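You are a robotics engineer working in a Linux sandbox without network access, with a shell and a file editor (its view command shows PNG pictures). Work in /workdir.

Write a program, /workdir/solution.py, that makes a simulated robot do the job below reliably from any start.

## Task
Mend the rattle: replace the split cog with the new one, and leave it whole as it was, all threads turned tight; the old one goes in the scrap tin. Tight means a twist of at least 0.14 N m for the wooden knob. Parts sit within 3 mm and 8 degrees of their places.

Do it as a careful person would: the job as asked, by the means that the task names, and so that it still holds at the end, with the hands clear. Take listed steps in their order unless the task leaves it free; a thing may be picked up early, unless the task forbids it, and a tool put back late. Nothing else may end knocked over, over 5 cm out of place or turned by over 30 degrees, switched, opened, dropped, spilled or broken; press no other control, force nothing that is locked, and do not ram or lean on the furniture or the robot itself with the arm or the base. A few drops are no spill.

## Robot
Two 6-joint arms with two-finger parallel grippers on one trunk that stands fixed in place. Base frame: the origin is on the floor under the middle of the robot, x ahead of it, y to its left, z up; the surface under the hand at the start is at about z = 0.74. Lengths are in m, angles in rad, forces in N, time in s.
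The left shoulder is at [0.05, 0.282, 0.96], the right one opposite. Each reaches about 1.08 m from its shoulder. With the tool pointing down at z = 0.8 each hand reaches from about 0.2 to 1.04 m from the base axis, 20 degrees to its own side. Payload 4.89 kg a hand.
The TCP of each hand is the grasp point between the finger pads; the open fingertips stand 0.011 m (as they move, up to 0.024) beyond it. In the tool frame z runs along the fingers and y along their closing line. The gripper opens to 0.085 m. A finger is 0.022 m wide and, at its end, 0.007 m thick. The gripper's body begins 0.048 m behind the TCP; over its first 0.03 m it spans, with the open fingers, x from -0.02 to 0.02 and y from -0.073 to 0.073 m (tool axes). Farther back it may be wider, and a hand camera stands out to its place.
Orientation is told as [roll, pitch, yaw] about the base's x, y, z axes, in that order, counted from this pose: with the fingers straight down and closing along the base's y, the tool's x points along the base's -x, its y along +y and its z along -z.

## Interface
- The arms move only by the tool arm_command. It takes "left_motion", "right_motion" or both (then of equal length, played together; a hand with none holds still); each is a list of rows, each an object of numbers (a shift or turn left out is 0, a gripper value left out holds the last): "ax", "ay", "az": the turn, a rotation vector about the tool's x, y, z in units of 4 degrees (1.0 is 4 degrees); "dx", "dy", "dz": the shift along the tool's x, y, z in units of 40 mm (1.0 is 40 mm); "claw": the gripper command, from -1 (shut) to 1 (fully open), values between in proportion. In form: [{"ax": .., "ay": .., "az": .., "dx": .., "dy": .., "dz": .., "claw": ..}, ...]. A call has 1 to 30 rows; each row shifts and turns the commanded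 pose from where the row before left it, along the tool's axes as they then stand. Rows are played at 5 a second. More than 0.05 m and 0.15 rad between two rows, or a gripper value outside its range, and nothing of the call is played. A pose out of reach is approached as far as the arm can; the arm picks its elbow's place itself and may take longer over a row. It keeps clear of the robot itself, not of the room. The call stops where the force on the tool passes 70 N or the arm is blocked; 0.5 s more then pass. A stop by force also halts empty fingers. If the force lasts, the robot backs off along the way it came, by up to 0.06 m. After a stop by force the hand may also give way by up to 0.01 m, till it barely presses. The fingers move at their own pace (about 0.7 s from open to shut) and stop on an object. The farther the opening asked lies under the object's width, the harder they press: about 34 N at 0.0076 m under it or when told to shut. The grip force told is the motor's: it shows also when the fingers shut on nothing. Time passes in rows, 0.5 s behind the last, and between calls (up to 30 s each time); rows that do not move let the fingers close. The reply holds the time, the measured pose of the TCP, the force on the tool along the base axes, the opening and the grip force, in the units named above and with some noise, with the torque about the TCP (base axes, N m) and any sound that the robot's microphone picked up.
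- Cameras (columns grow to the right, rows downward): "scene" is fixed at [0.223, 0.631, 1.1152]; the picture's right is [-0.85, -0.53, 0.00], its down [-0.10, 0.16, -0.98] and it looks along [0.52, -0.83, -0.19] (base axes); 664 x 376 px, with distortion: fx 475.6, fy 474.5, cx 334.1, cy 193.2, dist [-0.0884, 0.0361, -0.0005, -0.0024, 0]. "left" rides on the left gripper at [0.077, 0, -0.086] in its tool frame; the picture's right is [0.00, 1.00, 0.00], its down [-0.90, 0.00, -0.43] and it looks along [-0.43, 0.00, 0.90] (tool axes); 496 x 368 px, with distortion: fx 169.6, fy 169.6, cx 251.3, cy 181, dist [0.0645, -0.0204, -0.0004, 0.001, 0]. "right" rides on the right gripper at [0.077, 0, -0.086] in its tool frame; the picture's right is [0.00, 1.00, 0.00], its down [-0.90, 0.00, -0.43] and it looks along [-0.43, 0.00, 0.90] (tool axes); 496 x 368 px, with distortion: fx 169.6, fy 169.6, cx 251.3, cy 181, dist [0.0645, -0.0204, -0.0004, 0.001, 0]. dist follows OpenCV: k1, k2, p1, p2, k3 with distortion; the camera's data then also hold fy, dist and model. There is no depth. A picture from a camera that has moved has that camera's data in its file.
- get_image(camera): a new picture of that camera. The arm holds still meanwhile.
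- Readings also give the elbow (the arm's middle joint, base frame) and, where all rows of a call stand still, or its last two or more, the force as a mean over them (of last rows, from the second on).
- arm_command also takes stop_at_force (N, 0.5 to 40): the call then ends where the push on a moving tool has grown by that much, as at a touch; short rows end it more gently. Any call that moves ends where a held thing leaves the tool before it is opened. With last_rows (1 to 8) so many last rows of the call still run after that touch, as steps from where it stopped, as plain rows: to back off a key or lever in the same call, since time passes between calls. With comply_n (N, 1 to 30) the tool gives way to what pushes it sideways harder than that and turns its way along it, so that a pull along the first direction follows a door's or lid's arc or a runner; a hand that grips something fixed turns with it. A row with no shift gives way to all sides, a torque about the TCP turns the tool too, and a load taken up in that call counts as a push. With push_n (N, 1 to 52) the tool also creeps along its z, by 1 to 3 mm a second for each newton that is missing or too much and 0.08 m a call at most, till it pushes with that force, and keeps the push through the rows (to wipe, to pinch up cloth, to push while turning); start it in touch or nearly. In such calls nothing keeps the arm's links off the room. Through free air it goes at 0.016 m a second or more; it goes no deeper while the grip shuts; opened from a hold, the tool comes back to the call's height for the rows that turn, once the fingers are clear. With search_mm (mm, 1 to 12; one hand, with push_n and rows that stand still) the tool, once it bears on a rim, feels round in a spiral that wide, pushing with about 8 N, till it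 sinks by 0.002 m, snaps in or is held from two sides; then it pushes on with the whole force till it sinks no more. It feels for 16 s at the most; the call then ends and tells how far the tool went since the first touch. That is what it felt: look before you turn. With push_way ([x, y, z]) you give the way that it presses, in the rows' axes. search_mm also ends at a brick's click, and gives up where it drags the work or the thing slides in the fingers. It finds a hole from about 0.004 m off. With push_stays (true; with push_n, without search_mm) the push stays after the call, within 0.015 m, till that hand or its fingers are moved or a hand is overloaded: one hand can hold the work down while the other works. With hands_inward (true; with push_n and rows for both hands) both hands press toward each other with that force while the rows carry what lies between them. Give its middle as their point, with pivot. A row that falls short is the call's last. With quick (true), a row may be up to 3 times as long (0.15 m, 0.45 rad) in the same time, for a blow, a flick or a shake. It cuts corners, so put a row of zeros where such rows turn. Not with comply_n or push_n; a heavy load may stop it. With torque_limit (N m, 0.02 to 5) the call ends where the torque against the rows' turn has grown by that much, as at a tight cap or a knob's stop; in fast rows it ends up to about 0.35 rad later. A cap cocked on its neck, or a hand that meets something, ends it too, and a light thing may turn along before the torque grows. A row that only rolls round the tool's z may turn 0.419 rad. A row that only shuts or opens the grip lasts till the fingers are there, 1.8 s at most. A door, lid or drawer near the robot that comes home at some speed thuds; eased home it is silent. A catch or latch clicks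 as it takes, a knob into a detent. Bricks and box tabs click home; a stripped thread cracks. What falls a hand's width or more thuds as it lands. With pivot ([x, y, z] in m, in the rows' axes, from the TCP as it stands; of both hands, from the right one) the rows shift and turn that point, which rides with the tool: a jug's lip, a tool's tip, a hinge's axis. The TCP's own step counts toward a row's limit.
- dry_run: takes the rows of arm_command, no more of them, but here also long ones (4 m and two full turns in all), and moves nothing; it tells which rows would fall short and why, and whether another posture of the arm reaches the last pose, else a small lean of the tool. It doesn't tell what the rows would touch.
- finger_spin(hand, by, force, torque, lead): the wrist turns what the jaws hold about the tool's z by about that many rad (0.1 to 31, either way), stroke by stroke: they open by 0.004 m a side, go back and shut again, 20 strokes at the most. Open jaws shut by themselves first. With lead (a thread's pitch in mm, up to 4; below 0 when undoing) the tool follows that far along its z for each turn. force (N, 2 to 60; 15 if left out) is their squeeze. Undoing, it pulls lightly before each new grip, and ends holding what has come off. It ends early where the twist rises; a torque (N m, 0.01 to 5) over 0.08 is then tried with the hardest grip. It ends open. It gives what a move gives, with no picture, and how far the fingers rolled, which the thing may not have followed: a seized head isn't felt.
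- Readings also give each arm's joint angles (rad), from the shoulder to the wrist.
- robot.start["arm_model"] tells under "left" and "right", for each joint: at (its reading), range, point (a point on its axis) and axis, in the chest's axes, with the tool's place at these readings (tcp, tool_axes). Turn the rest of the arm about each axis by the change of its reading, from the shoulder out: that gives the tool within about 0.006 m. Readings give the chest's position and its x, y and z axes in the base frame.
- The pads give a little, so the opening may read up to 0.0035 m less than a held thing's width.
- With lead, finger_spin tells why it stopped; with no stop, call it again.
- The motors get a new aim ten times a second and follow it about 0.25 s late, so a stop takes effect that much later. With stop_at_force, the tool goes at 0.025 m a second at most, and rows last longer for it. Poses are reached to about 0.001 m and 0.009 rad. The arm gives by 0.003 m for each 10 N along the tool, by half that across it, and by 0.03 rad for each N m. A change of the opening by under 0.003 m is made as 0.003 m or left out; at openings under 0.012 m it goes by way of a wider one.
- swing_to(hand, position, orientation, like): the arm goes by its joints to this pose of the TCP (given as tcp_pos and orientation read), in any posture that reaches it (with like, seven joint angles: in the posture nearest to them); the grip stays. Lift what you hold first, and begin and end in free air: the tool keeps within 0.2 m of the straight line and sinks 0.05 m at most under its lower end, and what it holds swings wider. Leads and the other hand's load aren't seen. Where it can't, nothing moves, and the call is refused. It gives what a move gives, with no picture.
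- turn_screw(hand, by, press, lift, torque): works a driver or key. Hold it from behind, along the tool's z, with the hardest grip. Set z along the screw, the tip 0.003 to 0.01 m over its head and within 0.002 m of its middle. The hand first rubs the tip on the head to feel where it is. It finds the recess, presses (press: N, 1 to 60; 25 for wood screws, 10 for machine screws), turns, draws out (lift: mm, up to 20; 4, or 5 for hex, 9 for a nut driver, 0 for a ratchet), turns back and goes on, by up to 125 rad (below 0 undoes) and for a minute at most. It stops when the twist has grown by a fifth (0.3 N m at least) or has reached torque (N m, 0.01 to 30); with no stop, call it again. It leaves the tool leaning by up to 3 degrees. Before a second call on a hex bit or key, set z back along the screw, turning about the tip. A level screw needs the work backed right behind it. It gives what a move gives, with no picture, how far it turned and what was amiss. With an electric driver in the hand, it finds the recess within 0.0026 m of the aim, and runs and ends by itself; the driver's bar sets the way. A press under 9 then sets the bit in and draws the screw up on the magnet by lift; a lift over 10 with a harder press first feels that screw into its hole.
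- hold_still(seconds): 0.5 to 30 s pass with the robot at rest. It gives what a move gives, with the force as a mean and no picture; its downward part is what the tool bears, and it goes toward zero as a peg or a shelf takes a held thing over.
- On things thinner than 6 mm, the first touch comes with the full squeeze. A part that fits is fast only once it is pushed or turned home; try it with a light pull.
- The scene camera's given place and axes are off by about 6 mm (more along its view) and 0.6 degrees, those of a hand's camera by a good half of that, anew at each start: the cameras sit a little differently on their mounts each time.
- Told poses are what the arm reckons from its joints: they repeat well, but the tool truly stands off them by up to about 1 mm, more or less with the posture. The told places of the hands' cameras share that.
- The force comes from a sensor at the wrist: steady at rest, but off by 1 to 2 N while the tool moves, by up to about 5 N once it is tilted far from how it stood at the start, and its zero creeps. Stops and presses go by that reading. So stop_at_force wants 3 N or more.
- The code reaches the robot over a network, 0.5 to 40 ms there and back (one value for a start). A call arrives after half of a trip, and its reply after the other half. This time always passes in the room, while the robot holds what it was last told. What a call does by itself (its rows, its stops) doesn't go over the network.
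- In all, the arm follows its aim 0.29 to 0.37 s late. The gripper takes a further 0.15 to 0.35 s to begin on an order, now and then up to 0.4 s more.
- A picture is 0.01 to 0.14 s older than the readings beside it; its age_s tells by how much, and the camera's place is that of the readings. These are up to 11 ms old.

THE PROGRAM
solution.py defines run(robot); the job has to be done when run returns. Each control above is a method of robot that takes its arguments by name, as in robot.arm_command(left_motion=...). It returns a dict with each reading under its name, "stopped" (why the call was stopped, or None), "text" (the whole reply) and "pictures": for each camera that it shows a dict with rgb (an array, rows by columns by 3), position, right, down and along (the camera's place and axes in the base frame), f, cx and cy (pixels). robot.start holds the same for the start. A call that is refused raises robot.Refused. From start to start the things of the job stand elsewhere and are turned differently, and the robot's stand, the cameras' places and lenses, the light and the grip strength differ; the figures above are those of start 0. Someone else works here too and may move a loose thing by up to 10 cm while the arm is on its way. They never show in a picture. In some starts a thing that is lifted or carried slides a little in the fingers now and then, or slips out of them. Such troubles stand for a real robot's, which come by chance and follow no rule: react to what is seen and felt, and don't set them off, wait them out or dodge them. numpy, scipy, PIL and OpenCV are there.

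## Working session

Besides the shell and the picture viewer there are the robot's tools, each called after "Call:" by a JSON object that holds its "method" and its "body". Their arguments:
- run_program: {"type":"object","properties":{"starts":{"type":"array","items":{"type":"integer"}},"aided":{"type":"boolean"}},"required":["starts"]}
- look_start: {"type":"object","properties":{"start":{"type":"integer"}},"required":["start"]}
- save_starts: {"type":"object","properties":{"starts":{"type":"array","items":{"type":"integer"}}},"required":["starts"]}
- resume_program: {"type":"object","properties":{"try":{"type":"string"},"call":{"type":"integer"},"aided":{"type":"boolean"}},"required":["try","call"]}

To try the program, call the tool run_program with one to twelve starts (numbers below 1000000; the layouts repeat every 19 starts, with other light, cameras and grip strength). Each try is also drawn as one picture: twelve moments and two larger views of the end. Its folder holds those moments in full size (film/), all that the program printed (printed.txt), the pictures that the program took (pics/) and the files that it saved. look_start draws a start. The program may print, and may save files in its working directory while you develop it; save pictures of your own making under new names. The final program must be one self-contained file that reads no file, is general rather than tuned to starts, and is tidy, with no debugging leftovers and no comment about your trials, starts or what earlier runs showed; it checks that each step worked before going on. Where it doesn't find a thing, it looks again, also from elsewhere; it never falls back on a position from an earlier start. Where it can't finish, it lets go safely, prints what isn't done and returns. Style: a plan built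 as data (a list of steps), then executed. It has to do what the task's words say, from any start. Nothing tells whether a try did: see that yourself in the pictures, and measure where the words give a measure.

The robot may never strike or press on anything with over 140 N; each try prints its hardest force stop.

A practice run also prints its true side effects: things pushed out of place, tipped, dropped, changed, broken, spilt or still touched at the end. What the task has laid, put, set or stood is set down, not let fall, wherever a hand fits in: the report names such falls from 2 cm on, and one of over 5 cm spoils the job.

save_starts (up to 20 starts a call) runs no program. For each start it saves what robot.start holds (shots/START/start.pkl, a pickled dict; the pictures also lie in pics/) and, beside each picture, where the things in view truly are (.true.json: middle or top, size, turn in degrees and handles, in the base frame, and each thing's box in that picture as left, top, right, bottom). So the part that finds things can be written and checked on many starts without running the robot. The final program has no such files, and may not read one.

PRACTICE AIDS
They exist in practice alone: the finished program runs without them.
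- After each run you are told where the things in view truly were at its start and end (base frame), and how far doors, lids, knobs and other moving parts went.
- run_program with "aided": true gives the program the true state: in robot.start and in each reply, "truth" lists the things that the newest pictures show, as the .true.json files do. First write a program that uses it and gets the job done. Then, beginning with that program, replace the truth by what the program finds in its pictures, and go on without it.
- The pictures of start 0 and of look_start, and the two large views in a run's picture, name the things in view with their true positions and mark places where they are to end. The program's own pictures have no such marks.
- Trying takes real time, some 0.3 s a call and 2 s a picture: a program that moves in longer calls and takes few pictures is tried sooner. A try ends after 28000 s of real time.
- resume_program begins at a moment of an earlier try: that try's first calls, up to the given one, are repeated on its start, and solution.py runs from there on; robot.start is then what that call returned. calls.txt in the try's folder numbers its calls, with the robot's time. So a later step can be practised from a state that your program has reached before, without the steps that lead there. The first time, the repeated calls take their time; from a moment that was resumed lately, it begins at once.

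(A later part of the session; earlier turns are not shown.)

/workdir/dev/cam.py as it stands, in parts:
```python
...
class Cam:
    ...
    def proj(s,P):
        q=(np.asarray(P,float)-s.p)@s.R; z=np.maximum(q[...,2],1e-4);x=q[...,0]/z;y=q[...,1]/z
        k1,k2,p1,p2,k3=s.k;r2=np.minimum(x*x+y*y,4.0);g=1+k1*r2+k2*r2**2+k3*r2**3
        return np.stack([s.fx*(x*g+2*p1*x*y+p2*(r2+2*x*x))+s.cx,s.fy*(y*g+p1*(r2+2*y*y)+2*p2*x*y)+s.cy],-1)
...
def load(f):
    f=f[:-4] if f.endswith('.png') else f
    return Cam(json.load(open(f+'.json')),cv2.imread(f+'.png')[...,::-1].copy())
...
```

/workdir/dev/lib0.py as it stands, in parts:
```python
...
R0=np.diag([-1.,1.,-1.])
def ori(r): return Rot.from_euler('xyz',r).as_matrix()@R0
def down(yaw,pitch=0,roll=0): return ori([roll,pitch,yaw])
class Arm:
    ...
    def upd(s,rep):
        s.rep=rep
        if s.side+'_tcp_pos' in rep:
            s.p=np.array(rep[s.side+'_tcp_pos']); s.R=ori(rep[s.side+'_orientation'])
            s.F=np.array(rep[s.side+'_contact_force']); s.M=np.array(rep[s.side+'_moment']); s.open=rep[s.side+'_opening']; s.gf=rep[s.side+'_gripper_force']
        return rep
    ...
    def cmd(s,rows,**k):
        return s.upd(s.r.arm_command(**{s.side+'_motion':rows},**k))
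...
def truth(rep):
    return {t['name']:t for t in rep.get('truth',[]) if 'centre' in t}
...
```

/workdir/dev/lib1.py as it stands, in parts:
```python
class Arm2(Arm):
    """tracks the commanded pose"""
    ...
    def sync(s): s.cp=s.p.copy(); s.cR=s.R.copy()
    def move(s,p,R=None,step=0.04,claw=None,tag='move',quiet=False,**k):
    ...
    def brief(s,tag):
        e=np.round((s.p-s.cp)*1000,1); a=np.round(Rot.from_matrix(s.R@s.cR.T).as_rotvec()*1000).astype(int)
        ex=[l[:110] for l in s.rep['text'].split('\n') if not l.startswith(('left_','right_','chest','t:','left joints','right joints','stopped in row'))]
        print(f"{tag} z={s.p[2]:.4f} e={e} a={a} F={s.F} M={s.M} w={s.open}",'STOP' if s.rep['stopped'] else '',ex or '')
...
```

```bash
cd /workdir; cat > dev/collect.py <<'E'
H=np.pi/2
def rz(a): return np.array([[np.cos(a),-np.sin(a)],[np.sin(a),np.cos(a)]])
def grip_pts(w):
    P=[]
    for sy in(-1,1):
        for x in(-.011,0,.011):
            P+=[(x,sy*(w/2+.009),.02),(x,sy*(w/2+.015),-.005),(x*1.5,sy*(w/2+.025),-.03)]
        for x in(-.02,0,.02):
            P+=[(x,sy*(.063+.12*w),-.05),(x,sy*.045,-.05)]
    for a in np.arange(16)*np.pi/8: P+=[(.043*np.cos(a),.043*np.sin(a),-.08),(.065*np.cos(a),.065*np.sin(a),-.19)]
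    P+=[(x,y,-.07) for x in(.06,.095) for y in(-.02,0,.02)]
    return np.array(P)
def clearance(p,R,w,obs):
    P=grip_pts(w)@R.T+p; best=1
    for c,yaw,h,top in obs:
        d=np.maximum(np.abs((P[:,:2]-c)@rz(yaw))-h,0); best=min(best,np.sqrt((d**2).sum(1)+np.maximum(P[:,2]-top,0)**2).min())
    return best
def run(robot):
    R=Arm2(robot,'right'); L=Arm2(robot,'left'); LOG=[]; TR={}
    def note(rep): TR.update(truth(rep))
    note(robot.start)
    def look(tag,arm=L):
        rep=robot.get_image(camera=arm.side); note(rep)
        LOG.append(dict(tag=tag,side=arm.side,pic=rep['pictures'][arm.side],read={k:v for k,v in rep.items() if k.startswith(arm.side+'_')},truth=truth(rep),all=dict(TR)))
    def at(xy,z): return [xy[0],xy[1],z]
    def mv(p,Rr=None,**k):
        rep=L.move(p,Rr,quiet=True,**k)
        if (rep['stopped'] and 'stop_at_force' not in k) or 'heard' in rep['text'] or 'reach' in rep['text'] or (rep['stopped'] and 'changed by as much' not in rep['stopped']):
            L.brief('!!'); print(rep['stopped']); look('trouble')
            if 'reach' in rep['text'] or rep['stopped']: raise RuntimeError('trouble')
    def go(xy,z,yaw,w=None):
        mv(at(L.cp,0.97)); 
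        y0=Rot.from_matrix(L.cR@R0).as_euler('xyz')[2]
        if abs(y0-yaw)>2.9: mv(L.cp,down((y0+yaw)/2))
        mv(at(xy,0.97),down(yaw),claw=None if w is None else w/0.0425-1); mv(at(xy,z))
    def grip(w): L.cmd([{'claw':w/0.0425-1}])
    def rel(n):
        t=TR[n]; print('   ',n,'in hand',np.round(L.R.T@(np.array(t['centre'])-L.p)*1000,1),'yaw',round(t['yaw']-np.degrees(L.rep['left_orientation'][2])),'tilt',t['tilt'],'w',L.open)
    def put(n,xy,yaw,w):
        go(xy,0.78,yaw); look('low '+n); rel(n); mv(at(xy,0.745),step=0.002,stop_at_force=3); grip(w); mv(at(xy,0.81)); look('pregrasp '+n)
    def pos(n): return np.array(TR[n]['centre'][:2])
    def obstacles(skip=None):
        o=[(M,0,(.026,.088),.89),(S,0,(.016,.016),.93),(S,0,(.037,.037),.785),(M,0,(.037,.09),.755)]
        for n in('cog','scrap tin','wooden knob','brass collar','top cheek'):
            t=TR.get(n)
            if t and n!=skip and t['centre'][2]<.8: o.append((pos(n),np.radians(t['yaw']),np.array(t['size'][:2])/2,t['foot_top_z'][1]))
        t=TR.get('leaflet')
        if t:
            a=np.radians(t['yaw'])
            for i in range(8): o.append((pos('leaflet')+rz(a)@[0,-.0965+.024*(i+.5)],a,(.21,.012),.74+.265*(i+1)/8))
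        return o
    def fetch(n,w,z,yaws):
        def best(): 
            ys=[y for y in yaws() if abs(y)<2.3]
            return max(ys,key=lambda y:min(clearance(np.array(at(pos(n),z)),down(y),w,obstacles(n)),.03)-.002*abs(y))
        y=best(); q=pos(n)+rz(y)@[.05,0]
        if np.hypot(*(q-[.06,.42]))>.86: q=pos(n)
        go(q,0.97,y,w); look('high '+n)
        for i in range(3):
            p0=pos(n); y=best(); print('   clearance',n,round(clearance(np.array(at(pos(n),z)),down(y),w,obstacles(n)),3))
            go(pos(n),z+.05,y,w); look('pregrasp '+n)
            if np.linalg.norm(pos(n)-p0)<.004: break
            print('MOVED',n,p0,pos(n))
        mv(at(pos(n),z),step=.005,stop_at_force=4); grip(0); look('grasped '+n); rel(n)
    def seat(n,xy,zh,ze,yaw,w):
        go(xy,zh,yaw); look('hover '+n); rel(n)
        xy=xy+L.p[:2]-pos(n); mv(at(xy,zh)); mv(at(xy,ze),step=.003,stop_at_force=4); look('seated '+n); print('   seated',n,TR[n]['centre'],TR[n]['yaw'],TR[n]['tilt'],L.p[2])
        if w: grip(w)
    try:
        R.move([0.62,-0.25,1.10],down(0),quiet=True) if L.p[1]>.1 else 0; look('survey',R)
        R.move([0.35,-0.50,1.10],down(0),quiet=True)
        mv([.60,.32,1.12],down(0)); look('survey'); mv([.66,.0,1.12],down(0)); look('survey'); mv([.75,.2,1.12],down(0)); look('survey')
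        S=pos('rattle handle'); M=pos('rattle frame'); 
        mv(at(M+[.05,0],1.06)); look('calib')
        mv(at(M+[.03,0],.955)); look('calib')
        mv(at(M+[0,-.04],.955),down(-H)); look('calib')
        mv(at(M+[0,0],.955),down(0))
        mv(at(M+[0,.04],.955),down(H)); look('calib')
        mv(at(M+[0.0,.0],.955),down(0,0.3)); look('calib tilt')
        mv(at(M+[0.0,.0],.955),down(0,-0.3)); look('calib tilt')
        mv(at(M,.955),down(0),claw=-.5); mv(at(M,.92)); mv(at(M,.90),step=.002,stop_at_force=3); print('touch',L.p,L.open); look('touch')
        go(S,0.923,0,0.05); look('before spin')
        for i in range(5):
            L.upd(robot.finger_spin(hand='left',by=-31.0,force=30,lead=-1.25)); L.sync()
            if L.rep['stopped']: break
        print(L.rep['stopped']); look('grasped wooden knob'); rel('wooden knob')
        mv(at(S,0.95),step=0.005); go(S,.96,0); look('hover wooden knob'); rel('wooden knob')
        spots=[]
        for dy in np.arange(.10,.5,.02):
            q=S+[-.06,dy]
            if np.linalg.norm(q-pos('cog'))>.10 and all(q[1]-s[1]>.095 for s in spots): spots.append(q)
        K,C,T=spots[:3]
        put('wooden knob',K,0,0.05)
        go(S,0.95,-H,0.04); look('on rattle brass collar'); mv(at(S,.92)); mv(at(S,0.90),step=0.002,stop_at_force=3); mv(L.cp+[0,0,0.002]); grip(0); look('grasped brass collar'); mv(at(S,0.95),step=0.005); look('hover brass collar'); rel('brass collar')
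        put('brass collar',C,0,0.04)
        go(M,0.95,-H,0.062); look('on rattle top cheek'); mv(at(M,.899)); grip(0); look('grasped top cheek'); mv(at(M,0.95),step=0.005); look('hover top cheek'); rel('top cheek')
        put('top cheek',T,0,0.062)
        go(M+[0,-.02],.95,-H,.085); look('open old'); go(S,0.876,-H,0.064); grip(0); look('grasped split cog'); mv(at(S,0.95),step=0.005); look('hover split cog'); rel('split cog')
        tin=pos('scrap tin')
        if np.hypot(*(tin-[.06,.42]))>.88: tin=K+[-.085,0]
        go(tin,0.97,-H) if np.hypot(*(tin-[.06,.42]))<.86 else go(S+(tin-S)*.8,.97,-H); look('over tin'); mv(at(tin,.86)); look('over tin'); mv(at(tin,.79)); mv(at(tin,.75),step=0.002,stop_at_force=3); grip(0.062); mv(at(tin,.85)); look('scrapped'); mv(at(S+(tin-S)*.8,.86)) if np.hypot(*(tin-[.06,.42]))>.86 else 0
        go(M+[0,-.02],.95,-H,.085); look('open bare')
        go(M+[0.06,0],.95,0,.085); look('open bare')
        fetch('cog',.066,.765,lambda:[np.radians((TR['cog']['yaw']+90*k+180)%360-180) for k in range(4)])
        seat('cog',S,.95,.87,-H,.064)
        go(M+[0,-.02],.95,-H,.085); look('open new')
        go(M+[0.06,0],.95,0,.085); look('open new')
        fetch('top cheek',.066,.762,lambda:[np.radians(TR['top cheek']['yaw'])])
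        fy=np.radians(TR['rattle frame']['yaw'])
        seat('top cheek',pos('rattle frame'),.945,.89,fy,.062)
        fetch('brass collar',.044,.7635,lambda:[0,-H,H]); seat('brass collar',S,.945,.90,-H,.04)
        fetch('wooden knob',.048,.7635,lambda:[0,-H,H]); seat('wooden knob',S,.945,.92,0,None)
        for i in range(5):
            L.upd(robot.finger_spin(hand='left',by=31.0,force=30,lead=1.25,torque=0.2)); L.sync()
            if L.rep['stopped']: break
        print(L.rep['stopped']); go(M+[.03,0],.97,0,.085); look('end')
    except Exception as e:
        print('ERR',repr(e)); 
    pickle.dump(LOG,open('log.pkl','wb'))
E
cat dev/lib0.py dev/lib1.py dev/collect.py > solution.py
```

```text
(no output)
```

Call:
{"method": "run_program", "body": {"starts": [2,10,13], "aided": true}}

```text
start 2: the program ran to its end; ended at 636 s after 204 calls; force stops 0; side effects: none; picture: runs/010_start2/film.png
truly, at the start (base frame, m): rattle frame middle [0.55, 0.089, 0.864], turned -90.0 degrees; rattle tongue middle [0.55, 0.068, 0.863], turned -90.0 degrees; cog middle [0.409, -0.033, 0.753], turned -3.0 degrees; top cheek middle [0.55, 0.089, 0.884], turned -90.0 degrees; brass collar middle [0.55, 0.145, 0.893], turned -90.0 degrees; wooden knob middle [0.55, 0.145, 0.914], turned -90.0 degrees; split cog middle [0.55, 0.145, 0.864], turned -90.0 degrees; scrap tin top [0.53, -0.24, 0.744], turned -90.0 degrees; scrap tin middle [0.53, -0.24, 0.754], turned -90.0 degrees; rattle handle middle [0.55, 0.145, 0.831], turned -90.0 degrees; leaflet middle [0.82, 0.132, 0.873], turned -86.0 degrees
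truly, at the end (base frame, m): rattle frame middle [0.55, 0.089, 0.864], turned -90.0 degrees; rattle tongue middle [0.55, 0.068, 0.863], turned -90.0 degrees; cog middle [0.55, 0.145, 0.864], turned -90.0 degrees; top cheek middle [0.55, 0.089, 0.884], turned -90.0 degrees; brass collar middle [0.55, 0.145, 0.893], turned -80.0 degrees; wooden knob middle [0.55, 0.145, 0.914], turned -11.0 degrees; split cog middle [0.53, -0.24, 0.757], turned -90.0 degrees; scrap tin top [0.53, -0.24, 0.744], turned -90.0 degrees; rattle handle middle [0.55, 0.145, 0.831], turned -88.0 degrees; leaflet middle [0.82, 0.132, 0.873], turned -86.0 degrees; scrap tin middle [0.53, -0.24, 0.754], turned -90.0 degrees
touch [0.5502 0.0878 0.9135] 0.0218
it has come off its thread and is still held
    wooden knob in hand [ 0.1  0.5 11.2] yaw -90 tilt 1 w 0.032
    wooden knob in hand [ 0.1 -0.1 11. ] yaw -90 tilt 0 w 0.032
    wooden knob in hand [ 0.4 -0.3 12. ] yaw -90 tilt 0 w 0.032
    brass collar in hand [-0.1  0.1 19.8] yaw 0 tilt 1 w 0.0279
    brass collar in hand [-0.7 -0.4 19.3] yaw 6 tilt 1 w 0.0275
    top cheek in hand [-0.9 -0.1 15.6] yaw 0 tilt 1 w 0.0479
    top cheek in hand [-1.4 -0.1 15.8] yaw 0 tilt 1 w 0.0479
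    split cog in hand [-1.2  0.2 11.4] yaw 1 tilt 0 w 0.0496
   clearance cog 0.077
    cog in hand [ 0.9  0.1 12.7] yaw 0 tilt 1 w 0.0496
    cog in hand [ 0.2  0.6 16.3] yaw 0 tilt 2 w 0.0496
   seated cog [0.55, 0.146, 0.864] -90.0 1 0.8808
   clearance top cheek 0.04
    top cheek in hand [ 0.2  0.1 16.9] yaw 0 tilt 0 w 0.0479
    top cheek in hand [ 0.7  0.5 19.8] yaw 0 tilt 0 w 0.0479
   seated top cheek [0.55, 0.089, 0.884] -90.0 1 0.9042
   clearance brass collar 0.045
    brass collar in hand [ 0.9  0.3 19.3] yaw 6 tilt 0 w 0.0275
    brass collar in hand [ 1.4 -0.  19.5] yaw 10 tilt 0 w 0.0275
   seated brass collar [0.551, 0.146, 0.893] -80.0 1 0.9134
   clearance wooden knob 0.033
    wooden knob in hand [-1.   0.4 10. ] yaw -9 tilt 1 w 0.0316
    wooden knob in hand [-1.3  0.3  7.6] yaw -11 tilt 2 w 0.0313
   seated wooden knob [0.55, 0.145, 0.922] -11.0 0 0.9297
the twist at the wrist rose to the torque asked for

start 10: the program ran to its end; ended at 615 s after 204 calls; force stops 0; side effects: none; picture: runs/010_start10/film.png
truly, at the start (base frame, m): rattle frame middle [0.65, 0.139, 0.864], turned -90.0 degrees; rattle tongue middle [0.65, 0.118, 0.863], turned -90.0 degrees; cog middle [0.571, -0.032, 0.753], turned 176.0 degrees; top cheek middle [0.65, 0.139, 0.884], turned -90.0 degrees; brass collar middle [0.65, 0.195, 0.893], turned -90.0 degrees; wooden knob middle [0.65, 0.195, 0.914], turned -90.0 degrees; split cog middle [0.65, 0.195, 0.864], turned -90.0 degrees; scrap tin top [0.63, -0.19, 0.744], turned -90.0 degrees; rattle handle middle [0.65, 0.195, 0.831], turned -90.0 degrees; scrap tin middle [0.63, -0.19, 0.754], turned -90.0 degrees
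truly, at the end (base frame, m): rattle frame middle [0.651, 0.139, 0.864], turned -89.0 degrees; rattle tongue middle [0.651, 0.118, 0.863], turned -89.0 degrees; cog middle [0.65, 0.195, 0.864], turned 90.0 degrees; top cheek middle [0.651, 0.139, 0.884], turned -89.0 degrees; brass collar middle [0.65, 0.195, 0.893], turned -89.0 degrees; wooden knob middle [0.65, 0.195, 0.914], turned 3.0 degrees; split cog middle [0.631, -0.19, 0.757], turned -90.0 degrees; scrap tin top [0.63, -0.19, 0.744], turned -90.0 degrees; rattle handle middle [0.65, 0.195, 0.831], turned -88.0 degrees; leaflet middle [0.858, 0.036, 0.873], turned -108.0 degrees; scrap tin middle [0.63, -0.19, 0.754], turned -90.0 degrees
touch [0.6498 0.1383 0.9139] 0.0213
it has come off its thread and is still held
    wooden knob in hand [ 1.  -0.3 11. ] yaw -89 tilt 1 w 0.0321
    wooden knob in hand [ 1.7 -0.  10.6] yaw -89 tilt 0 w 0.0321
    wooden knob in hand [ 1.6  0.4 10.7] yaw -89 tilt 0 w 0.0321
    brass collar in hand [-0.4  0.4 20. ] yaw 0 tilt 1 w 0.0281
    brass collar in hand [ 0.1  0.3 20.2] yaw 0 tilt 1 w 0.0281
    top cheek in hand [-0.   0.1 14.8] yaw 0 tilt 1 w 0.0481
    top cheek in hand [ 0.1  0.4 15.1] yaw 0 tilt 1 w 0.0481
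    split cog in hand [-0.4  0.3 12.8] yaw 0 tilt 0 w 0.0497
   clearance cog 0.031
    cog in hand [ 1.1 -0.2 12.7] yaw 180 tilt 0 w 0.0497
    cog in hand [ 0.8 -0.2 12.2] yaw 180 tilt 0 w 0.0497
   seated cog [0.651, 0.195, 0.864] 90.0 0 0.8766
   clearance top cheek 0.042
    top cheek in hand [-0.4 -0.2 18. ] yaw 0 tilt 0 w 0.0481
    top cheek in hand [ 0.1 -0.3 17.1] yaw 0 tilt 0 w 0.0481
   seated top cheek [0.651, 0.139, 0.884] -90.0 1 0.9013
   clearance brass collar 0.045
    brass collar in hand [ 0.3 -0.2 19.5] yaw 0 tilt 0 w 0.0281
    brass collar in hand [ 0.7  0.1 19.3] yaw 0 tilt 0 w 0.0281
   seated brass collar [0.65, 0.195, 0.893] -90.0 1 0.913
   clearance wooden knob 0.034
    wooden knob in hand [ 0.4  0.1 10.4] yaw 1 tilt 0 w 0.0321
    wooden knob in hand [ 0.1 -0.  10.5] yaw 0 tilt 0 w 0.0321
   seated wooden knob [0.65, 0.195, 0.922] 0.0 0 0.9326
the twist at the wrist rose to the torque asked for

start 13: the program ran to its end; ended at 625 s after 204 calls; force stops 0; side effects: none; picture: runs/010_start13/film.png
truly, at the start (base frame, m): rattle frame middle [0.7, 0.089, 0.864], turned -90.0 degrees; rattle tongue middle [0.7, 0.068, 0.863], turned -90.0 degrees; cog middle [0.787, 0.177, 0.753], turned 134.0 degrees; top cheek middle [0.7, 0.089, 0.884], turned -90.0 degrees; brass collar middle [0.7, 0.145, 0.893], turned -90.0 degrees; wooden knob middle [0.7, 0.145, 0.914], turned -90.0 degrees; split cog middle [0.7, 0.145, 0.864], turned -90.0 degrees; scrap tin top [0.586, -0.008, 0.744], turned -114.0 degrees; rattle handle middle [0.7, 0.145, 0.831], turned -90.0 degrees; scrap tin middle [0.586, -0.008, 0.754], turned -114.0 degrees
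truly, at the end (base frame, m): rattle frame middle [0.7, 0.089, 0.864], turned -90.0 degrees; rattle tongue middle [0.701, 0.068, 0.863], turned -90.0 degrees; cog middle [0.7, 0.145, 0.864], turned 1.0 degrees; top cheek middle [0.701, 0.089, 0.884], turned -89.0 degrees; brass collar middle [0.7, 0.144, 0.893], turned -99.0 degrees; wooden knob middle [0.7, 0.145, 0.914], turned -13.0 degrees; split cog middle [0.587, -0.009, 0.757], turned -90.0 degrees; scrap tin top [0.586, -0.008, 0.744], turned -114.0 degrees; rattle handle middle [0.7, 0.145, 0.831], turned -88.0 degrees; scrap tin middle [0.586, -0.008, 0.754], turned -114.0 degrees; leaflet middle [1.007, -0.002, 0.873], turned -83.0 degrees
touch [0.7004 0.0881 0.9135] 0.0209
it has come off its thread and is still held
    wooden knob in hand [ 0.8 -0.3 12.8] yaw -104 tilt 0 w 0.0316
    wooden knob in hand [ 0.7 -0.3 12.7] yaw -104 tilt 0 w 0.0316
    wooden knob in hand [ 0.5 -0.1 13.3] yaw -104 tilt 0 w 0.0316
    brass collar in hand [ 0.  -0.  19.7] yaw -8 tilt 1 w 0.0275
    brass collar in hand [-0.3 -0.4 19.6] yaw -9 tilt 1 w 0.0275
    top cheek in hand [ 0.2 -0.1 15.7] yaw 0 tilt 1 w 0.0481
    top cheek in hand [-0.1  0.  15.6] yaw 0 tilt 1 w 0.0481
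    split cog in hand [-0.5 -0.4 12.4] yaw 0 tilt 0 w 0.0496
   clearance cog 0.0
    cog in hand [ 0.4  0.1 14.5] yaw 90 tilt 0 w 0.0496
    cog in hand [ 1.1 -0.4 10.9] yaw 90 tilt 0 w 0.0496
   seated cog [0.701, 0.145, 0.864] 0.0 0 0.875
   clearance top cheek 0.04
    top cheek in hand [-0.6  0.8 16.8] yaw 0 tilt 0 w 0.0481
    top cheek in hand [-0.6  0.3 17.3] yaw 0 tilt 0 w 0.0481
   seated top cheek [0.701, 0.088, 0.884] -90.0 0 0.9017
   clearance brass collar 0.043
    brass collar in hand [-0.4  0.6 19.8] yaw -10 tilt 0 w 0.0275
    brass collar in hand [ 0.5  0.2 20.1] yaw -10 tilt 0 w 0.0275
   seated brass collar [0.7, 0.144, 0.893] -100.0 1 0.9134
   clearance wooden knob 0.034
    wooden knob in hand [ 0.7  0.1 10.4] yaw -13 tilt 0 w 0.0316
    wooden knob in hand [ 0.8  0.2 10.8] yaw -14 tilt 0 w 0.0316
   seated wooden knob [0.7, 0.145, 0.922] -14.0 0 0.9326
the twist at the wrist rose to the torque asked for
```

```bash
cd /workdir; ls runs/010_start2 | head; python3 - <<'E'
s=open('dev/collect.py').read()
s=s.replace("lambda:[np.radians((TR['cog']['yaw']+90*k+180)%360-180) for k in range(4)])","lambda:[np.radians((TR['cog']['yaw']+45*k+180)%360-180) for k in range(8)])\n        odd=round((TR['cog']['yaw']-np.degrees(L.rep['left_orientation'][2]))/45)%2")
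s=s.replace("seat('cog',S,.95,.87,-H,.064)","seat('cog',S,.95,.87,-H+odd*H/2,.062)")
open('dev/collect.py','w').write(s)
E
cat dev/lib0.py dev/lib1.py dev/collect.py > solution.py
```

```text
calls.txt
film
film.png
log.pkl
pics
printed.txt
solution.py
```

Call:
{"method": "run_program", "body": {"starts": [0,5,9,12,15,18], "aided": true}}

```text
start 0: the program ran to its end; ended at 639 s after 212 calls; force stops 0; side effects: none; picture: runs/011_start0/film.png
truly, at the start (base frame, m): rattle frame middle [0.7, 0.039, 0.864], turned -90.0 degrees; rattle tongue middle [0.7, 0.018, 0.863], turned -90.0 degrees; cog middle [0.663, -0.143, 0.753], turned 171.0 degrees; top cheek middle [0.7, 0.039, 0.884], turned -90.0 degrees; brass collar middle [0.7, 0.095, 0.893], turned -90.0 degrees; wooden knob middle [0.7, 0.095, 0.914], turned -90.0 degrees; split cog middle [0.7, 0.095, 0.864], turned -90.0 degrees; scrap tin top [0.68, -0.29, 0.744], turned -90.0 degrees; rattle handle middle [0.7, 0.095, 0.831], turned -90.0 degrees; scrap tin middle [0.68, -0.29, 0.754], turned -90.0 degrees
truly, at the end (base frame, m): rattle frame middle [0.701, 0.039, 0.864], turned -89.0 degrees; rattle tongue middle [0.702, 0.018, 0.863], turned -89.0 degrees; cog middle [0.7, 0.095, 0.864], turned 91.0 degrees; top cheek middle [0.702, 0.039, 0.884], turned -89.0 degrees; brass collar middle [0.7, 0.095, 0.893], turned -89.0 degrees; wooden knob middle [0.7, 0.095, 0.914], turned -12.0 degrees; split cog middle [0.555, 0.194, 0.753], turned -90.0 degrees; scrap tin top [0.68, -0.29, 0.744], turned -90.0 degrees; rattle handle middle [0.7, 0.095, 0.831], turned -88.0 degrees; leaflet middle [0.962, -0.054, 0.873], turned -98.0 degrees; scrap tin middle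 [0.68, -0.29, 0.754], turned -90.0 degrees
touch [0.7002 0.0378 0.9131] 0.0208
it has come off its thread and is still held
    wooden knob in hand [ 0.  -0.6  9.5] yaw -103 tilt 1 w 0.0316
    wooden knob in hand [ 0.2 -0.1  9. ] yaw -103 tilt 0 w 0.0316
    wooden knob in hand [-0.4  0.2  9.3] yaw -103 tilt 0 w 0.0316
    brass collar in hand [-0.2  0.4 18.8] yaw 0 tilt 1 w 0.0281
    brass collar in hand [-0.2  0.7 19.6] yaw 0 tilt 1 w 0.0281
    top cheek in hand [ 0.2 -0.4 14.5] yaw 0 tilt 1 w 0.048
    top cheek in hand [-0.5  0.6 14.7] yaw 0 tilt 1 w 0.048
    split cog in hand [-1.2 -0.1 12.6] yaw 0 tilt 0 w 0.0496
   clearance cog 0.037
MOVED cog [ 0.663 -0.143] [ 0.619 -0.126]
   clearance cog 0.051
MOVED cog [ 0.619 -0.126] [ 0.598 -0.118]
   clearance cog 0.046
    cog in hand [ 1.3 -0.2 12.2] yaw 180 tilt 0 w 0.0496
    cog in hand [ 1.6  0.5 13. ] yaw 179 tilt 0 w 0.0496
   seated cog [0.701, 0.095, 0.864] 90.0 0 0.8764
   clearance top cheek 0.041
    top cheek in hand [-0.1  0.4 16.8] yaw 0 tilt 0 w 0.048
    top cheek in hand [ 0.2  0.1 17.6] yaw 0 tilt 0 w 0.048
   seated top cheek [0.701, 0.039, 0.884] -90.0 0 0.9017
   clearance brass collar 0.044
    brass collar in hand [ 0.4 -0.1 19.8] yaw 0 tilt 1 w 0.0281
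    brass collar in hand [ 0.2  0.3 19.6] yaw 0 tilt 1 w 0.0281
   seated brass collar [0.701, 0.095, 0.893] -90.0 1 0.9131
   clearance wooden knob 0.033
    wooden knob in hand [-0.1  0.4 10.4] yaw -13 tilt 0 w 0.0316
    wooden knob in hand [-0.5 -0.2 10.8] yaw -13 tilt 1 w 0.0316
   seated wooden knob [0.701, 0.095, 0.922] -13.0 0 0.9328
the twist at the wrist rose to the torque asked for

start 5: the program ran to its end; ended at 643 s after 204 calls; force stops 0; side effects: none; picture: runs/011_start5/film.png
truly, at the start (base frame, m): rattle frame middle [0.6, 0.089, 0.864], turned -90.0 degrees; rattle tongue middle [0.6, 0.068, 0.863], turned -90.0 degrees; cog middle [0.646, -0.09, 0.753], turned -118.0 degrees; top cheek middle [0.6, 0.089, 0.884], turned -90.0 degrees; brass collar middle [0.6, 0.145, 0.893], turned -90.0 degrees; wooden knob middle [0.6, 0.145, 0.914], turned -90.0 degrees; split cog middle [0.6, 0.145, 0.864], turned -90.0 degrees; scrap tin top [0.464, -0.155, 0.744], turned 70.0 degrees; rattle handle middle [0.6, 0.145, 0.831], turned -90.0 degrees; scrap tin middle [0.464, -0.155, 0.754], turned 70.0 degrees; leaflet middle [0.836, -0.025, 0.873], turned -87.0 degrees
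truly, at the end (base frame, m): rattle frame middle [0.6, 0.089, 0.864], turned -90.0 degrees; cog middle [0.6, 0.145, 0.864], turned -180.0 degrees; top cheek middle [0.601, 0.089, 0.884], turned -90.0 degrees; brass collar middle [0.6, 0.144, 0.893], turned -83.0 degrees; wooden knob middle [0.6, 0.145, 0.914], turned 4.0 degrees; split cog middle [0.464, -0.155, 0.757], turned -90.0 degrees; scrap tin top [0.464, -0.155, 0.744], turned 70.0 degrees; rattle handle middle [0.6, 0.145, 0.831], turned -88.0 degrees; leaflet middle [0.836, -0.025, 0.873], turned -87.0 degrees; scrap tin middle [0.464, -0.155, 0.754], turned 70.0 degrees
touch [0.6002 0.0886 0.9141] 0.0217
it has come off its thread and is still held
    wooden knob in hand [ 0.7  0.1 11.4] yaw -90 tilt 1 w 0.0319
    wooden knob in hand [ 1.  -0.3 11.4] yaw -90 tilt 1 w 0.0319
    wooden knob in hand [ 1.2  0.3 11.5] yaw -90 tilt 1 w 0.0319
    brass collar in hand [ 0.   0.3 20.1] yaw 0 tilt 1 w 0.0281
    brass collar in hand [ 0.5 -0.1 20.3] yaw 0 tilt 1 w 0.0281
    top cheek in hand [-0.1  0.4 15.3] yaw 0 tilt 1 w 0.0479
    top cheek in hand [ 0.3  0.4 14.9] yaw -1 tilt 1 w 0.0479
    split cog in hand [-0.2  0.2 11.8] yaw 1 tilt 0 w 0.0498
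   clearance cog 0.029
    cog in hand [ 0.3  0.  12.4] yaw -90 tilt 0 w 0.0498
    cog in hand [-0.6  0.2 12.1] yaw -90 tilt 0 w 0.0498
   seated cog [0.6, 0.146, 0.864] -180.0 0 0.8761
   clearance top cheek 0.042
    top cheek in hand [ 0.7  0.1 16.8] yaw 0 tilt 0 w 0.0479
    top cheek in hand [ 0.9 -0.6 17.6] yaw 0 tilt 0 w 0.0479
   seated top cheek [0.601, 0.089, 0.884] -90.0 0 0.9017
   clearance brass collar 0.046
    brass collar in hand [ 0.5  0.2 19.5] yaw 0 tilt 0 w 0.0281
    brass collar in hand [-0.1 -0.1 19.9] yaw 6 tilt 0 w 0.0277
   seated brass collar [0.6, 0.145, 0.893] -83.0 1 0.913
   clearance wooden knob 0.034
    wooden knob in hand [-0.2 -0.5 10.8] yaw 0 tilt 0 w 0.0319
    wooden knob in hand [-0.9 -0.3 11.2] yaw 0 tilt 0 w 0.0319
   seated wooden knob [0.6, 0.145, 0.922] 0.0 0 0.9328
the twist at the wrist rose to the torque asked for

start 9: the program ran to its end; ended at 641 s after 204 calls; force stops 0; side effects: none; picture: runs/011_start9/film.png
truly, at the start (base frame, m): rattle frame middle [0.75, 0.139, 0.864], turned -90.0 degrees; rattle tongue middle [0.75, 0.118, 0.863], turned -90.0 degrees; cog middle [0.871, 0.173, 0.753], turned -36.0 degrees; top cheek middle [0.75, 0.139, 0.884], turned -90.0 degrees; brass collar middle [0.75, 0.195, 0.893], turned -90.0 degrees; wooden knob middle [0.75, 0.195, 0.914], turned -90.0 degrees; split cog middle [0.75, 0.195, 0.864], turned -90.0 degrees; scrap tin top [0.73, -0.19, 0.744], turned -90.0 degrees; scrap tin middle [0.73, -0.19, 0.754], turned -90.0 degrees; rattle handle middle [0.75, 0.195, 0.831], turned -90.0 degrees
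truly, at the end (base frame, m): rattle frame middle [0.75, 0.139, 0.864], turned -90.0 degrees; rattle tongue middle [0.75, 0.118, 0.863], turned -90.0 degrees; cog middle [0.75, 0.195, 0.864], turned -1.0 degrees; top cheek middle [0.75, 0.139, 0.884], turned -90.0 degrees; brass collar middle [0.75, 0.195, 0.893], turned -90.0 degrees; wooden knob middle [0.75, 0.195, 0.914], turned 7.0 degrees; split cog middle [0.605, 0.294, 0.753], turned -90.0 degrees; scrap tin top [0.73, -0.19, 0.744], turned -90.0 degrees; rattle handle middle [0.75, 0.195, 0.831], turned -88.0 degrees; leaflet middle [1.086, 0.111, 0.873], turned -104.0 degrees; scrap tin middle [0.73, -0.19, 0.754], turned -90.0 degrees
touch [0.7504 0.1383 0.9136] 0.0212
it has come off its thread and is still held
    wooden knob in hand [ 1.3  0.1 13.3] yaw -89 tilt 0 w 0.032
    wooden knob in hand [ 0.9  0.1 13.4] yaw -88 tilt 0 w 0.032
    wooden knob in hand [ 0.3  0.1 13.3] yaw -88 tilt 0 w 0.032
    brass collar in hand [-1.7  0.5 19.9] yaw 0 tilt 1 w 0.028
    brass collar in hand [-1.4 -0.4 19.6] yaw -1 tilt 1 w 0.028
    top cheek in hand [-0.8 -0.1 14.2] yaw 0 tilt 1 w 0.048
    top cheek in hand [-0.6  0.1 14.4] yaw 0 tilt 1 w 0.048
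    split cog in hand [-2.   0.4 11.9] yaw 0 tilt 0 w 0.0496
   clearance cog 0.026
    cog in hand [-1.6  0.6 11.9] yaw 90 tilt 0 w 0.0496
    cog in hand [-2.1 -0.2 12.2] yaw 89 tilt 0 w 0.0496
   seated cog [0.75, 0.196, 0.864] -1.0 0 0.876
   clearance top cheek 0.041
    top cheek in hand [ 0.3  0.3 17.1] yaw 0 tilt 0 w 0.048
    top cheek in hand [ 0.4  0.5 17.8] yaw 0 tilt 0 w 0.048
   seated top cheek [0.75, 0.14, 0.884] -90.0 0 0.9019
   clearance brass collar 0.046
    brass collar in hand [ 1.   0.2 19.7] yaw -1 tilt 0 w 0.028
    brass collar in hand [ 0.4  0.3 19.5] yaw 0 tilt 0 w 0.028
   seated brass collar [0.75, 0.196, 0.894] -90.0 0 0.9136
   clearance wooden knob 0.034
    wooden knob in hand [-1.6  0.3 10.4] yaw 2 tilt 0 w 0.0316
    wooden knob in hand [-2.2 -0.3 11.1] yaw 2 tilt 0 w 0.0316
   seated wooden knob [0.75, 0.196, 0.922] 2.0 0 0.9327
the twist at the wrist rose to the torque asked for

start 12: the program ran to its end; ended at 304 s after 79 calls; force stops 0; side effects: none; picture: runs/011_start12/film.png
truly, at the start (base frame, m): rattle frame middle [0.65, 0.139, 0.864], turned -90.0 degrees; rattle tongue middle [0.65, 0.118, 0.863], turned -90.0 degrees; cog middle [0.575, 0.31, 0.753], turned -77.0 degrees; top cheek middle [0.65, 0.139, 0.884], turned -90.0 degrees; brass collar middle [0.65, 0.195, 0.893], turned -90.0 degrees; wooden knob middle [0.65, 0.195, 0.914], turned -90.0 degrees; split cog middle [0.65, 0.195, 0.864], turned -90.0 degrees; scrap tin top [0.63, -0.19, 0.744], turned -90.0 degrees; rattle handle middle [0.65, 0.195, 0.831], turned -90.0 degrees
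truly, at the end (base frame, m): rattle frame middle [0.65, 0.139, 0.864], turned -90.0 degrees; rattle tongue middle [0.65, 0.118, 0.863], turned -90.0 degrees; cog middle [0.575, 0.31, 0.753], turned -77.0 degrees; top cheek middle [0.647, 0.563, 0.746], turned 1.0 degrees; brass collar middle [0.59, 0.515, 0.745], turned -6.0 degrees; wooden knob middle [0.589, 0.415, 0.753], turned -88.0 degrees; split cog middle [0.65, 0.195, 0.864], turned -90.0 degrees; scrap tin top [0.63, -0.19, 0.744], turned -90.0 degrees; rattle handle middle [0.65, 0.195, 0.831], turned -88.0 degrees
touch [0.65   0.1384 0.9134] 0.0207
it has come off its thread and is still held
    wooden knob in hand [ 1.3  0.1 10.3] yaw -89 tilt 1 w 0.0316
    wooden knob in hand [ 1.2 -0.1  9.6] yaw -88 tilt 1 w 0.0316
    wooden knob in hand [ 1.   0.2 10.8] yaw -88 tilt 1 w 0.0316
    brass collar in hand [-0.1 -0.2 19.5] yaw -1 tilt 1 w 0.028
    brass collar in hand [-0.2  0.2 20.1] yaw -6 tilt 1 w 0.0277
    top cheek in hand [-0.8 -0.1 16.2] yaw 0 tilt 1 w 0.0479
!! z=0.9698 e=[-0.2 -0.  -0.2] a=[  -5    1 -227] F=[ 0.1 -0.1 -0.5] M=[0.01 0.01 0.  ] w=0.0288 STOP ['heard: thud']
stopped in row 11 (left hand): the held thing left the tool; the commanded pose is now the measured one
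ERR RuntimeError('trouble')

start 15: the program ran to its end; ended at 624 s after 204 calls; force stops 0; side effects: none; picture: runs/011_start15/film.png
truly, at the start (base frame, m): rattle frame middle [0.7, 0.089, 0.864], turned -90.0 degrees; rattle tongue middle [0.7, 0.068, 0.863], turned -90.0 degrees; cog middle [0.628, 0.19, 0.753], turned 152.0 degrees; top cheek middle [0.7, 0.089, 0.884], turned -90.0 degrees; brass collar middle [0.7, 0.145, 0.893], turned -90.0 degrees; wooden knob middle [0.7, 0.145, 0.914], turned -90.0 degrees; split cog middle [0.7, 0.145, 0.864], turned -90.0 degrees; scrap tin top [0.581, 0.035, 0.744], turned -92.0 degrees; scrap tin middle [0.581, 0.035, 0.754], turned -92.0 degrees; rattle handle middle [0.7, 0.145, 0.831], turned -90.0 degrees; leaflet middle [0.91, -0.003, 0.873], turned -111.0 degrees
truly, at the end (base frame, m): rattle frame middle [0.7, 0.089, 0.864], turned -90.0 degrees; rattle tongue middle [0.7, 0.068, 0.863], turned -90.0 degrees; cog middle [0.7, 0.145, 0.864], turned 89.0 degrees; top cheek middle [0.7, 0.089, 0.884], turned -90.0 degrees; brass collar middle [0.7, 0.145, 0.893], turned -98.0 degrees; wooden knob middle [0.7, 0.145, 0.914], turned -82.0 degrees; split cog middle [0.581, 0.034, 0.757], turned -90.0 degrees; scrap tin top [0.581, 0.035, 0.744], turned -93.0 degrees; rattle handle middle [0.7, 0.145, 0.831], turned -88.0 degrees; leaflet middle [0.91, -0.003, 0.873], turned -111.0 degrees; scrap tin middle [0.581, 0.035, 0.754], turned -93.0 degrees
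touch [0.7    0.0887 0.9133] 0.0216
it has come off its thread and is still held
    wooden knob in hand [-0.2  0.4 12.7] yaw -88 tilt 2 w 0.032
    wooden knob in hand [-0.1  0.2 12.2] yaw -87 tilt 1 w 0.032
    wooden knob in hand [-0.5  0.4 12.5] yaw -87 tilt 1 w 0.032
    brass collar in hand [ 0.2  0.5 19. ] yaw 0 tilt 1 w 0.028
    brass collar in hand [-0.2 -0.1 19.9] yaw -7 tilt 1 w 0.0275
    top cheek in hand [ 0.2 -0.1 16.3] yaw 0 tilt 1 w 0.048
    top cheek in hand [-0.8  0.6 16.3] yaw 0 tilt 1 w 0.048
    split cog in hand [ 0.1  0.1 12.3] yaw 0 tilt 0 w 0.0496
   clearance cog 0.008
    cog in hand [-0.1  0.  14.7] yaw 180 tilt 0 w 0.0496
    cog in hand [-0.1 -0.2 14.2] yaw 180 tilt 0 w 0.0496
   seated cog [0.7, 0.145, 0.864] 90.0 0 0.8785
   clearance top cheek 0.041
    top cheek in hand [-1.4 -0.4 16.4] yaw 0 tilt 0 w 0.048
    top cheek in hand [-1.6  0.4 17. ] yaw 0 tilt 0 w 0.048
   seated top cheek [0.7, 0.089, 0.884] -90.0 0 0.9009
   clearance brass collar 0.044
    brass collar in hand [-0.7  0.2 18.9] yaw -8 tilt 0 w 0.0275
    brass collar in hand [-0.2  0.4 18.9] yaw -8 tilt 0 w 0.0275
   seated brass collar [0.7, 0.144, 0.893] -98.0 1 0.9123
   clearance wooden knob 0.061
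    wooden knob in hand [-0.3 -0.3  9.7] yaw -87 tilt 0 w 0.0317
    wooden knob in hand [-1.2 -0.1 10.4] yaw -87 tilt 0 w 0.0317
   seated wooden knob [0.7, 0.145, 0.922] -87.0 0 0.9319
the twist at the wrist rose to the torque asked for

start 18: the program ran to its end; ended at 635 s after 204 calls; force stops 0; side effects: none; picture: runs/011_start18/film.png
truly, at the start (base frame, m): rattle frame middle [0.75, 0.139, 0.864], turned -90.0 degrees; cog middle [0.823, -0.028, 0.753], turned 171.0 degrees; top cheek middle [0.75, 0.139, 0.884], turned -90.0 degrees; brass collar middle [0.75, 0.195, 0.893], turned -90.0 degrees; wooden knob middle [0.75, 0.195, 0.914], turned -90.0 degrees; split cog middle [0.75, 0.195, 0.864], turned -90.0 degrees; scrap tin top [0.636, 0.018, 0.744], turned 30.0 degrees; scrap tin middle [0.636, 0.018, 0.754], turned 30.0 degrees; rattle handle middle [0.75, 0.195, 0.831], turned -90.0 degrees
truly, at the end (base frame, m): rattle frame middle [0.75, 0.139, 0.864], turned -90.0 degrees; rattle tongue middle [0.75, 0.118, 0.863], turned -90.0 degrees; cog middle [0.75, 0.195, 0.864], turned 90.0 degrees; top cheek middle [0.75, 0.139, 0.884], turned -90.0 degrees; brass collar middle [0.75, 0.195, 0.893], turned -90.0 degrees; wooden knob middle [0.75, 0.195, 0.914], turned 5.0 degrees; split cog middle [0.636, 0.018, 0.757], turned -90.0 degrees; scrap tin top [0.636, 0.018, 0.744], turned 30.0 degrees; rattle handle middle [0.75, 0.195, 0.831], turned -88.0 degrees; leaflet middle [0.973, 0.259, 0.873], turned -98.0 degrees; scrap tin middle [0.636, 0.018, 0.754], turned 30.0 degrees
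touch [0.7506 0.1391 0.9139] 0.0208
it has come off its thread and is still held
    wooden knob in hand [ 1.2 -0.  12.2] yaw -90 tilt 1 w 0.0319
    wooden knob in hand [ 1.  -0.1 12.2] yaw -89 tilt 1 w 0.0319
    wooden knob in hand [ 2.   0.5 11.9] yaw -89 tilt 1 w 0.0319
    brass collar in hand [-0.6  0.2 20.3] yaw -1 tilt 1 w 0.0281
    brass collar in hand [-0.6  0.  19.5] yaw -1 tilt 1 w 0.0281
    top cheek in hand [-0.2  0.2 16. ] yaw 0 tilt 1 w 0.048
    top cheek in hand [-0.3  0.5 15.7] yaw -1 tilt 1 w 0.048
    split cog in hand [ 0.2 -0.3 11.9] yaw 0 tilt 0 w 0.0496
   clearance cog 0.03
    cog in hand [ 0.8 -0.1 13.1] yaw 180 tilt 0 w 0.0496
    cog in hand [-0.1  0.1 12.7] yaw 180 tilt 0 w 0.0496
   seated cog [0.75, 0.195, 0.864] 90.0 0 0.8768
   clearance top cheek 0.042
    top cheek in hand [ 1.3 -0.  16.7] yaw 0 tilt 0 w 0.048
    top cheek in hand [ 0.1 -0.2 16.9] yaw 0 tilt 0 w 0.048
   seated top cheek [0.751, 0.139, 0.884] -91.0 0 0.9013
   clearance brass collar 0.045
    brass collar in hand [ 0.2  0.2 19.5] yaw -1 tilt 0 w 0.0281
    brass collar in hand [ 0.3 -0.3 20. ] yaw 0 tilt 0 w 0.0281
   seated brass collar [0.751, 0.195, 0.894] -90.0 0 0.913
   clearance wooden knob 0.034
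    wooden knob in hand [ 0.   0.3 10. ] yaw 1 tilt 0 w 0.0316
    wooden knob in hand [-0.4  0.2  9.9] yaw 0 tilt 0 w 0.0316
   seated wooden knob [0.75, 0.195, 0.922] 0.0 0 0.9321
the twist at the wrist rose to the torque asked for
```

```bash
cd /workdir; cat > dev/data.py <<'E'
import pickle,glob,numpy as np,cv2
np.set_printoptions(precision=4,suppress=True,linewidth=200)
def logs(pat='runs/01[01]_*'):
    return {f.split('/')[1]:pickle.load(open(f,'rb')) for f in sorted(glob.glob(pat+'/log.pkl'))}
def sheet(ims,cols,out='dev/a.png'):
    h=max(i.shape[0] for i in ims);w=max(i.shape[1] for i in ims)
    ims=[np.pad(i,((0,h-i.shape[0]),(0,w-i.shape[1]),(0,0))) for i in ims]
    while len(ims)%cols: ims.append(ims[0]*0)
    cv2.imwrite(out,np.vstack([np.hstack(ims[i:i+cols]) for i in range(0,len(ims),cols)])[...,::-1])
def crop(rgb,uv,r,s,txt=''):
    M=np.array([[s,0,(r-uv[0])*s],[0,s,(r-uv[1])*s]],float)
    im=cv2.warpAffine(rgb,M,(int(2*r*s),int(2*r*s)),flags=cv2.INTER_CUBIC)
    cv2.putText(im,txt,(2,10),0,0.35,(255,255,0),1); return im
E
python3 - <<'E'
import sys;sys.path.insert(0,'dev')
from data import *; from lib0 import *; from cam import *
D=logs()
L=D['010_start2']
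for e in L[1:14]:
    r=e['read'];R=ori(r['left_orientation']);c=e['pic']
    print(e['tag'],r['left_orientation'],R.T@(c['position']-r['left_tcp_pos']),R.T@c['along'],R.T@c['right'])
ims=[]
for k,L in list(D.items()):
    if k in('011_start12','011_start5','011_start18'): continue
    for tag,n,r in [('high cog','cog',28),('pregrasp cog','cog',50),('hover cog','cog',55),('hover brass collar','brass collar',36),('pregrasp brass collar','brass collar',30),('hover wooden knob','wooden knob',40),('pregrasp wooden knob','wooden knob',36),('high wooden knob','wooden knob',24)]:
        e=[e for e in L if e['tag']==tag][-1]; c=Cam(e['pic'])
        ims.append(crop(c.rgb,c.proj(e['all'][n]['centre']),r,100/r,k[4:]+' '+tag))
sheet(ims,8)
E
```

```text
Traceback (most recent call last):
  File "<stdin>", line 6, in <module>
KeyError: 'left_orientation'
```

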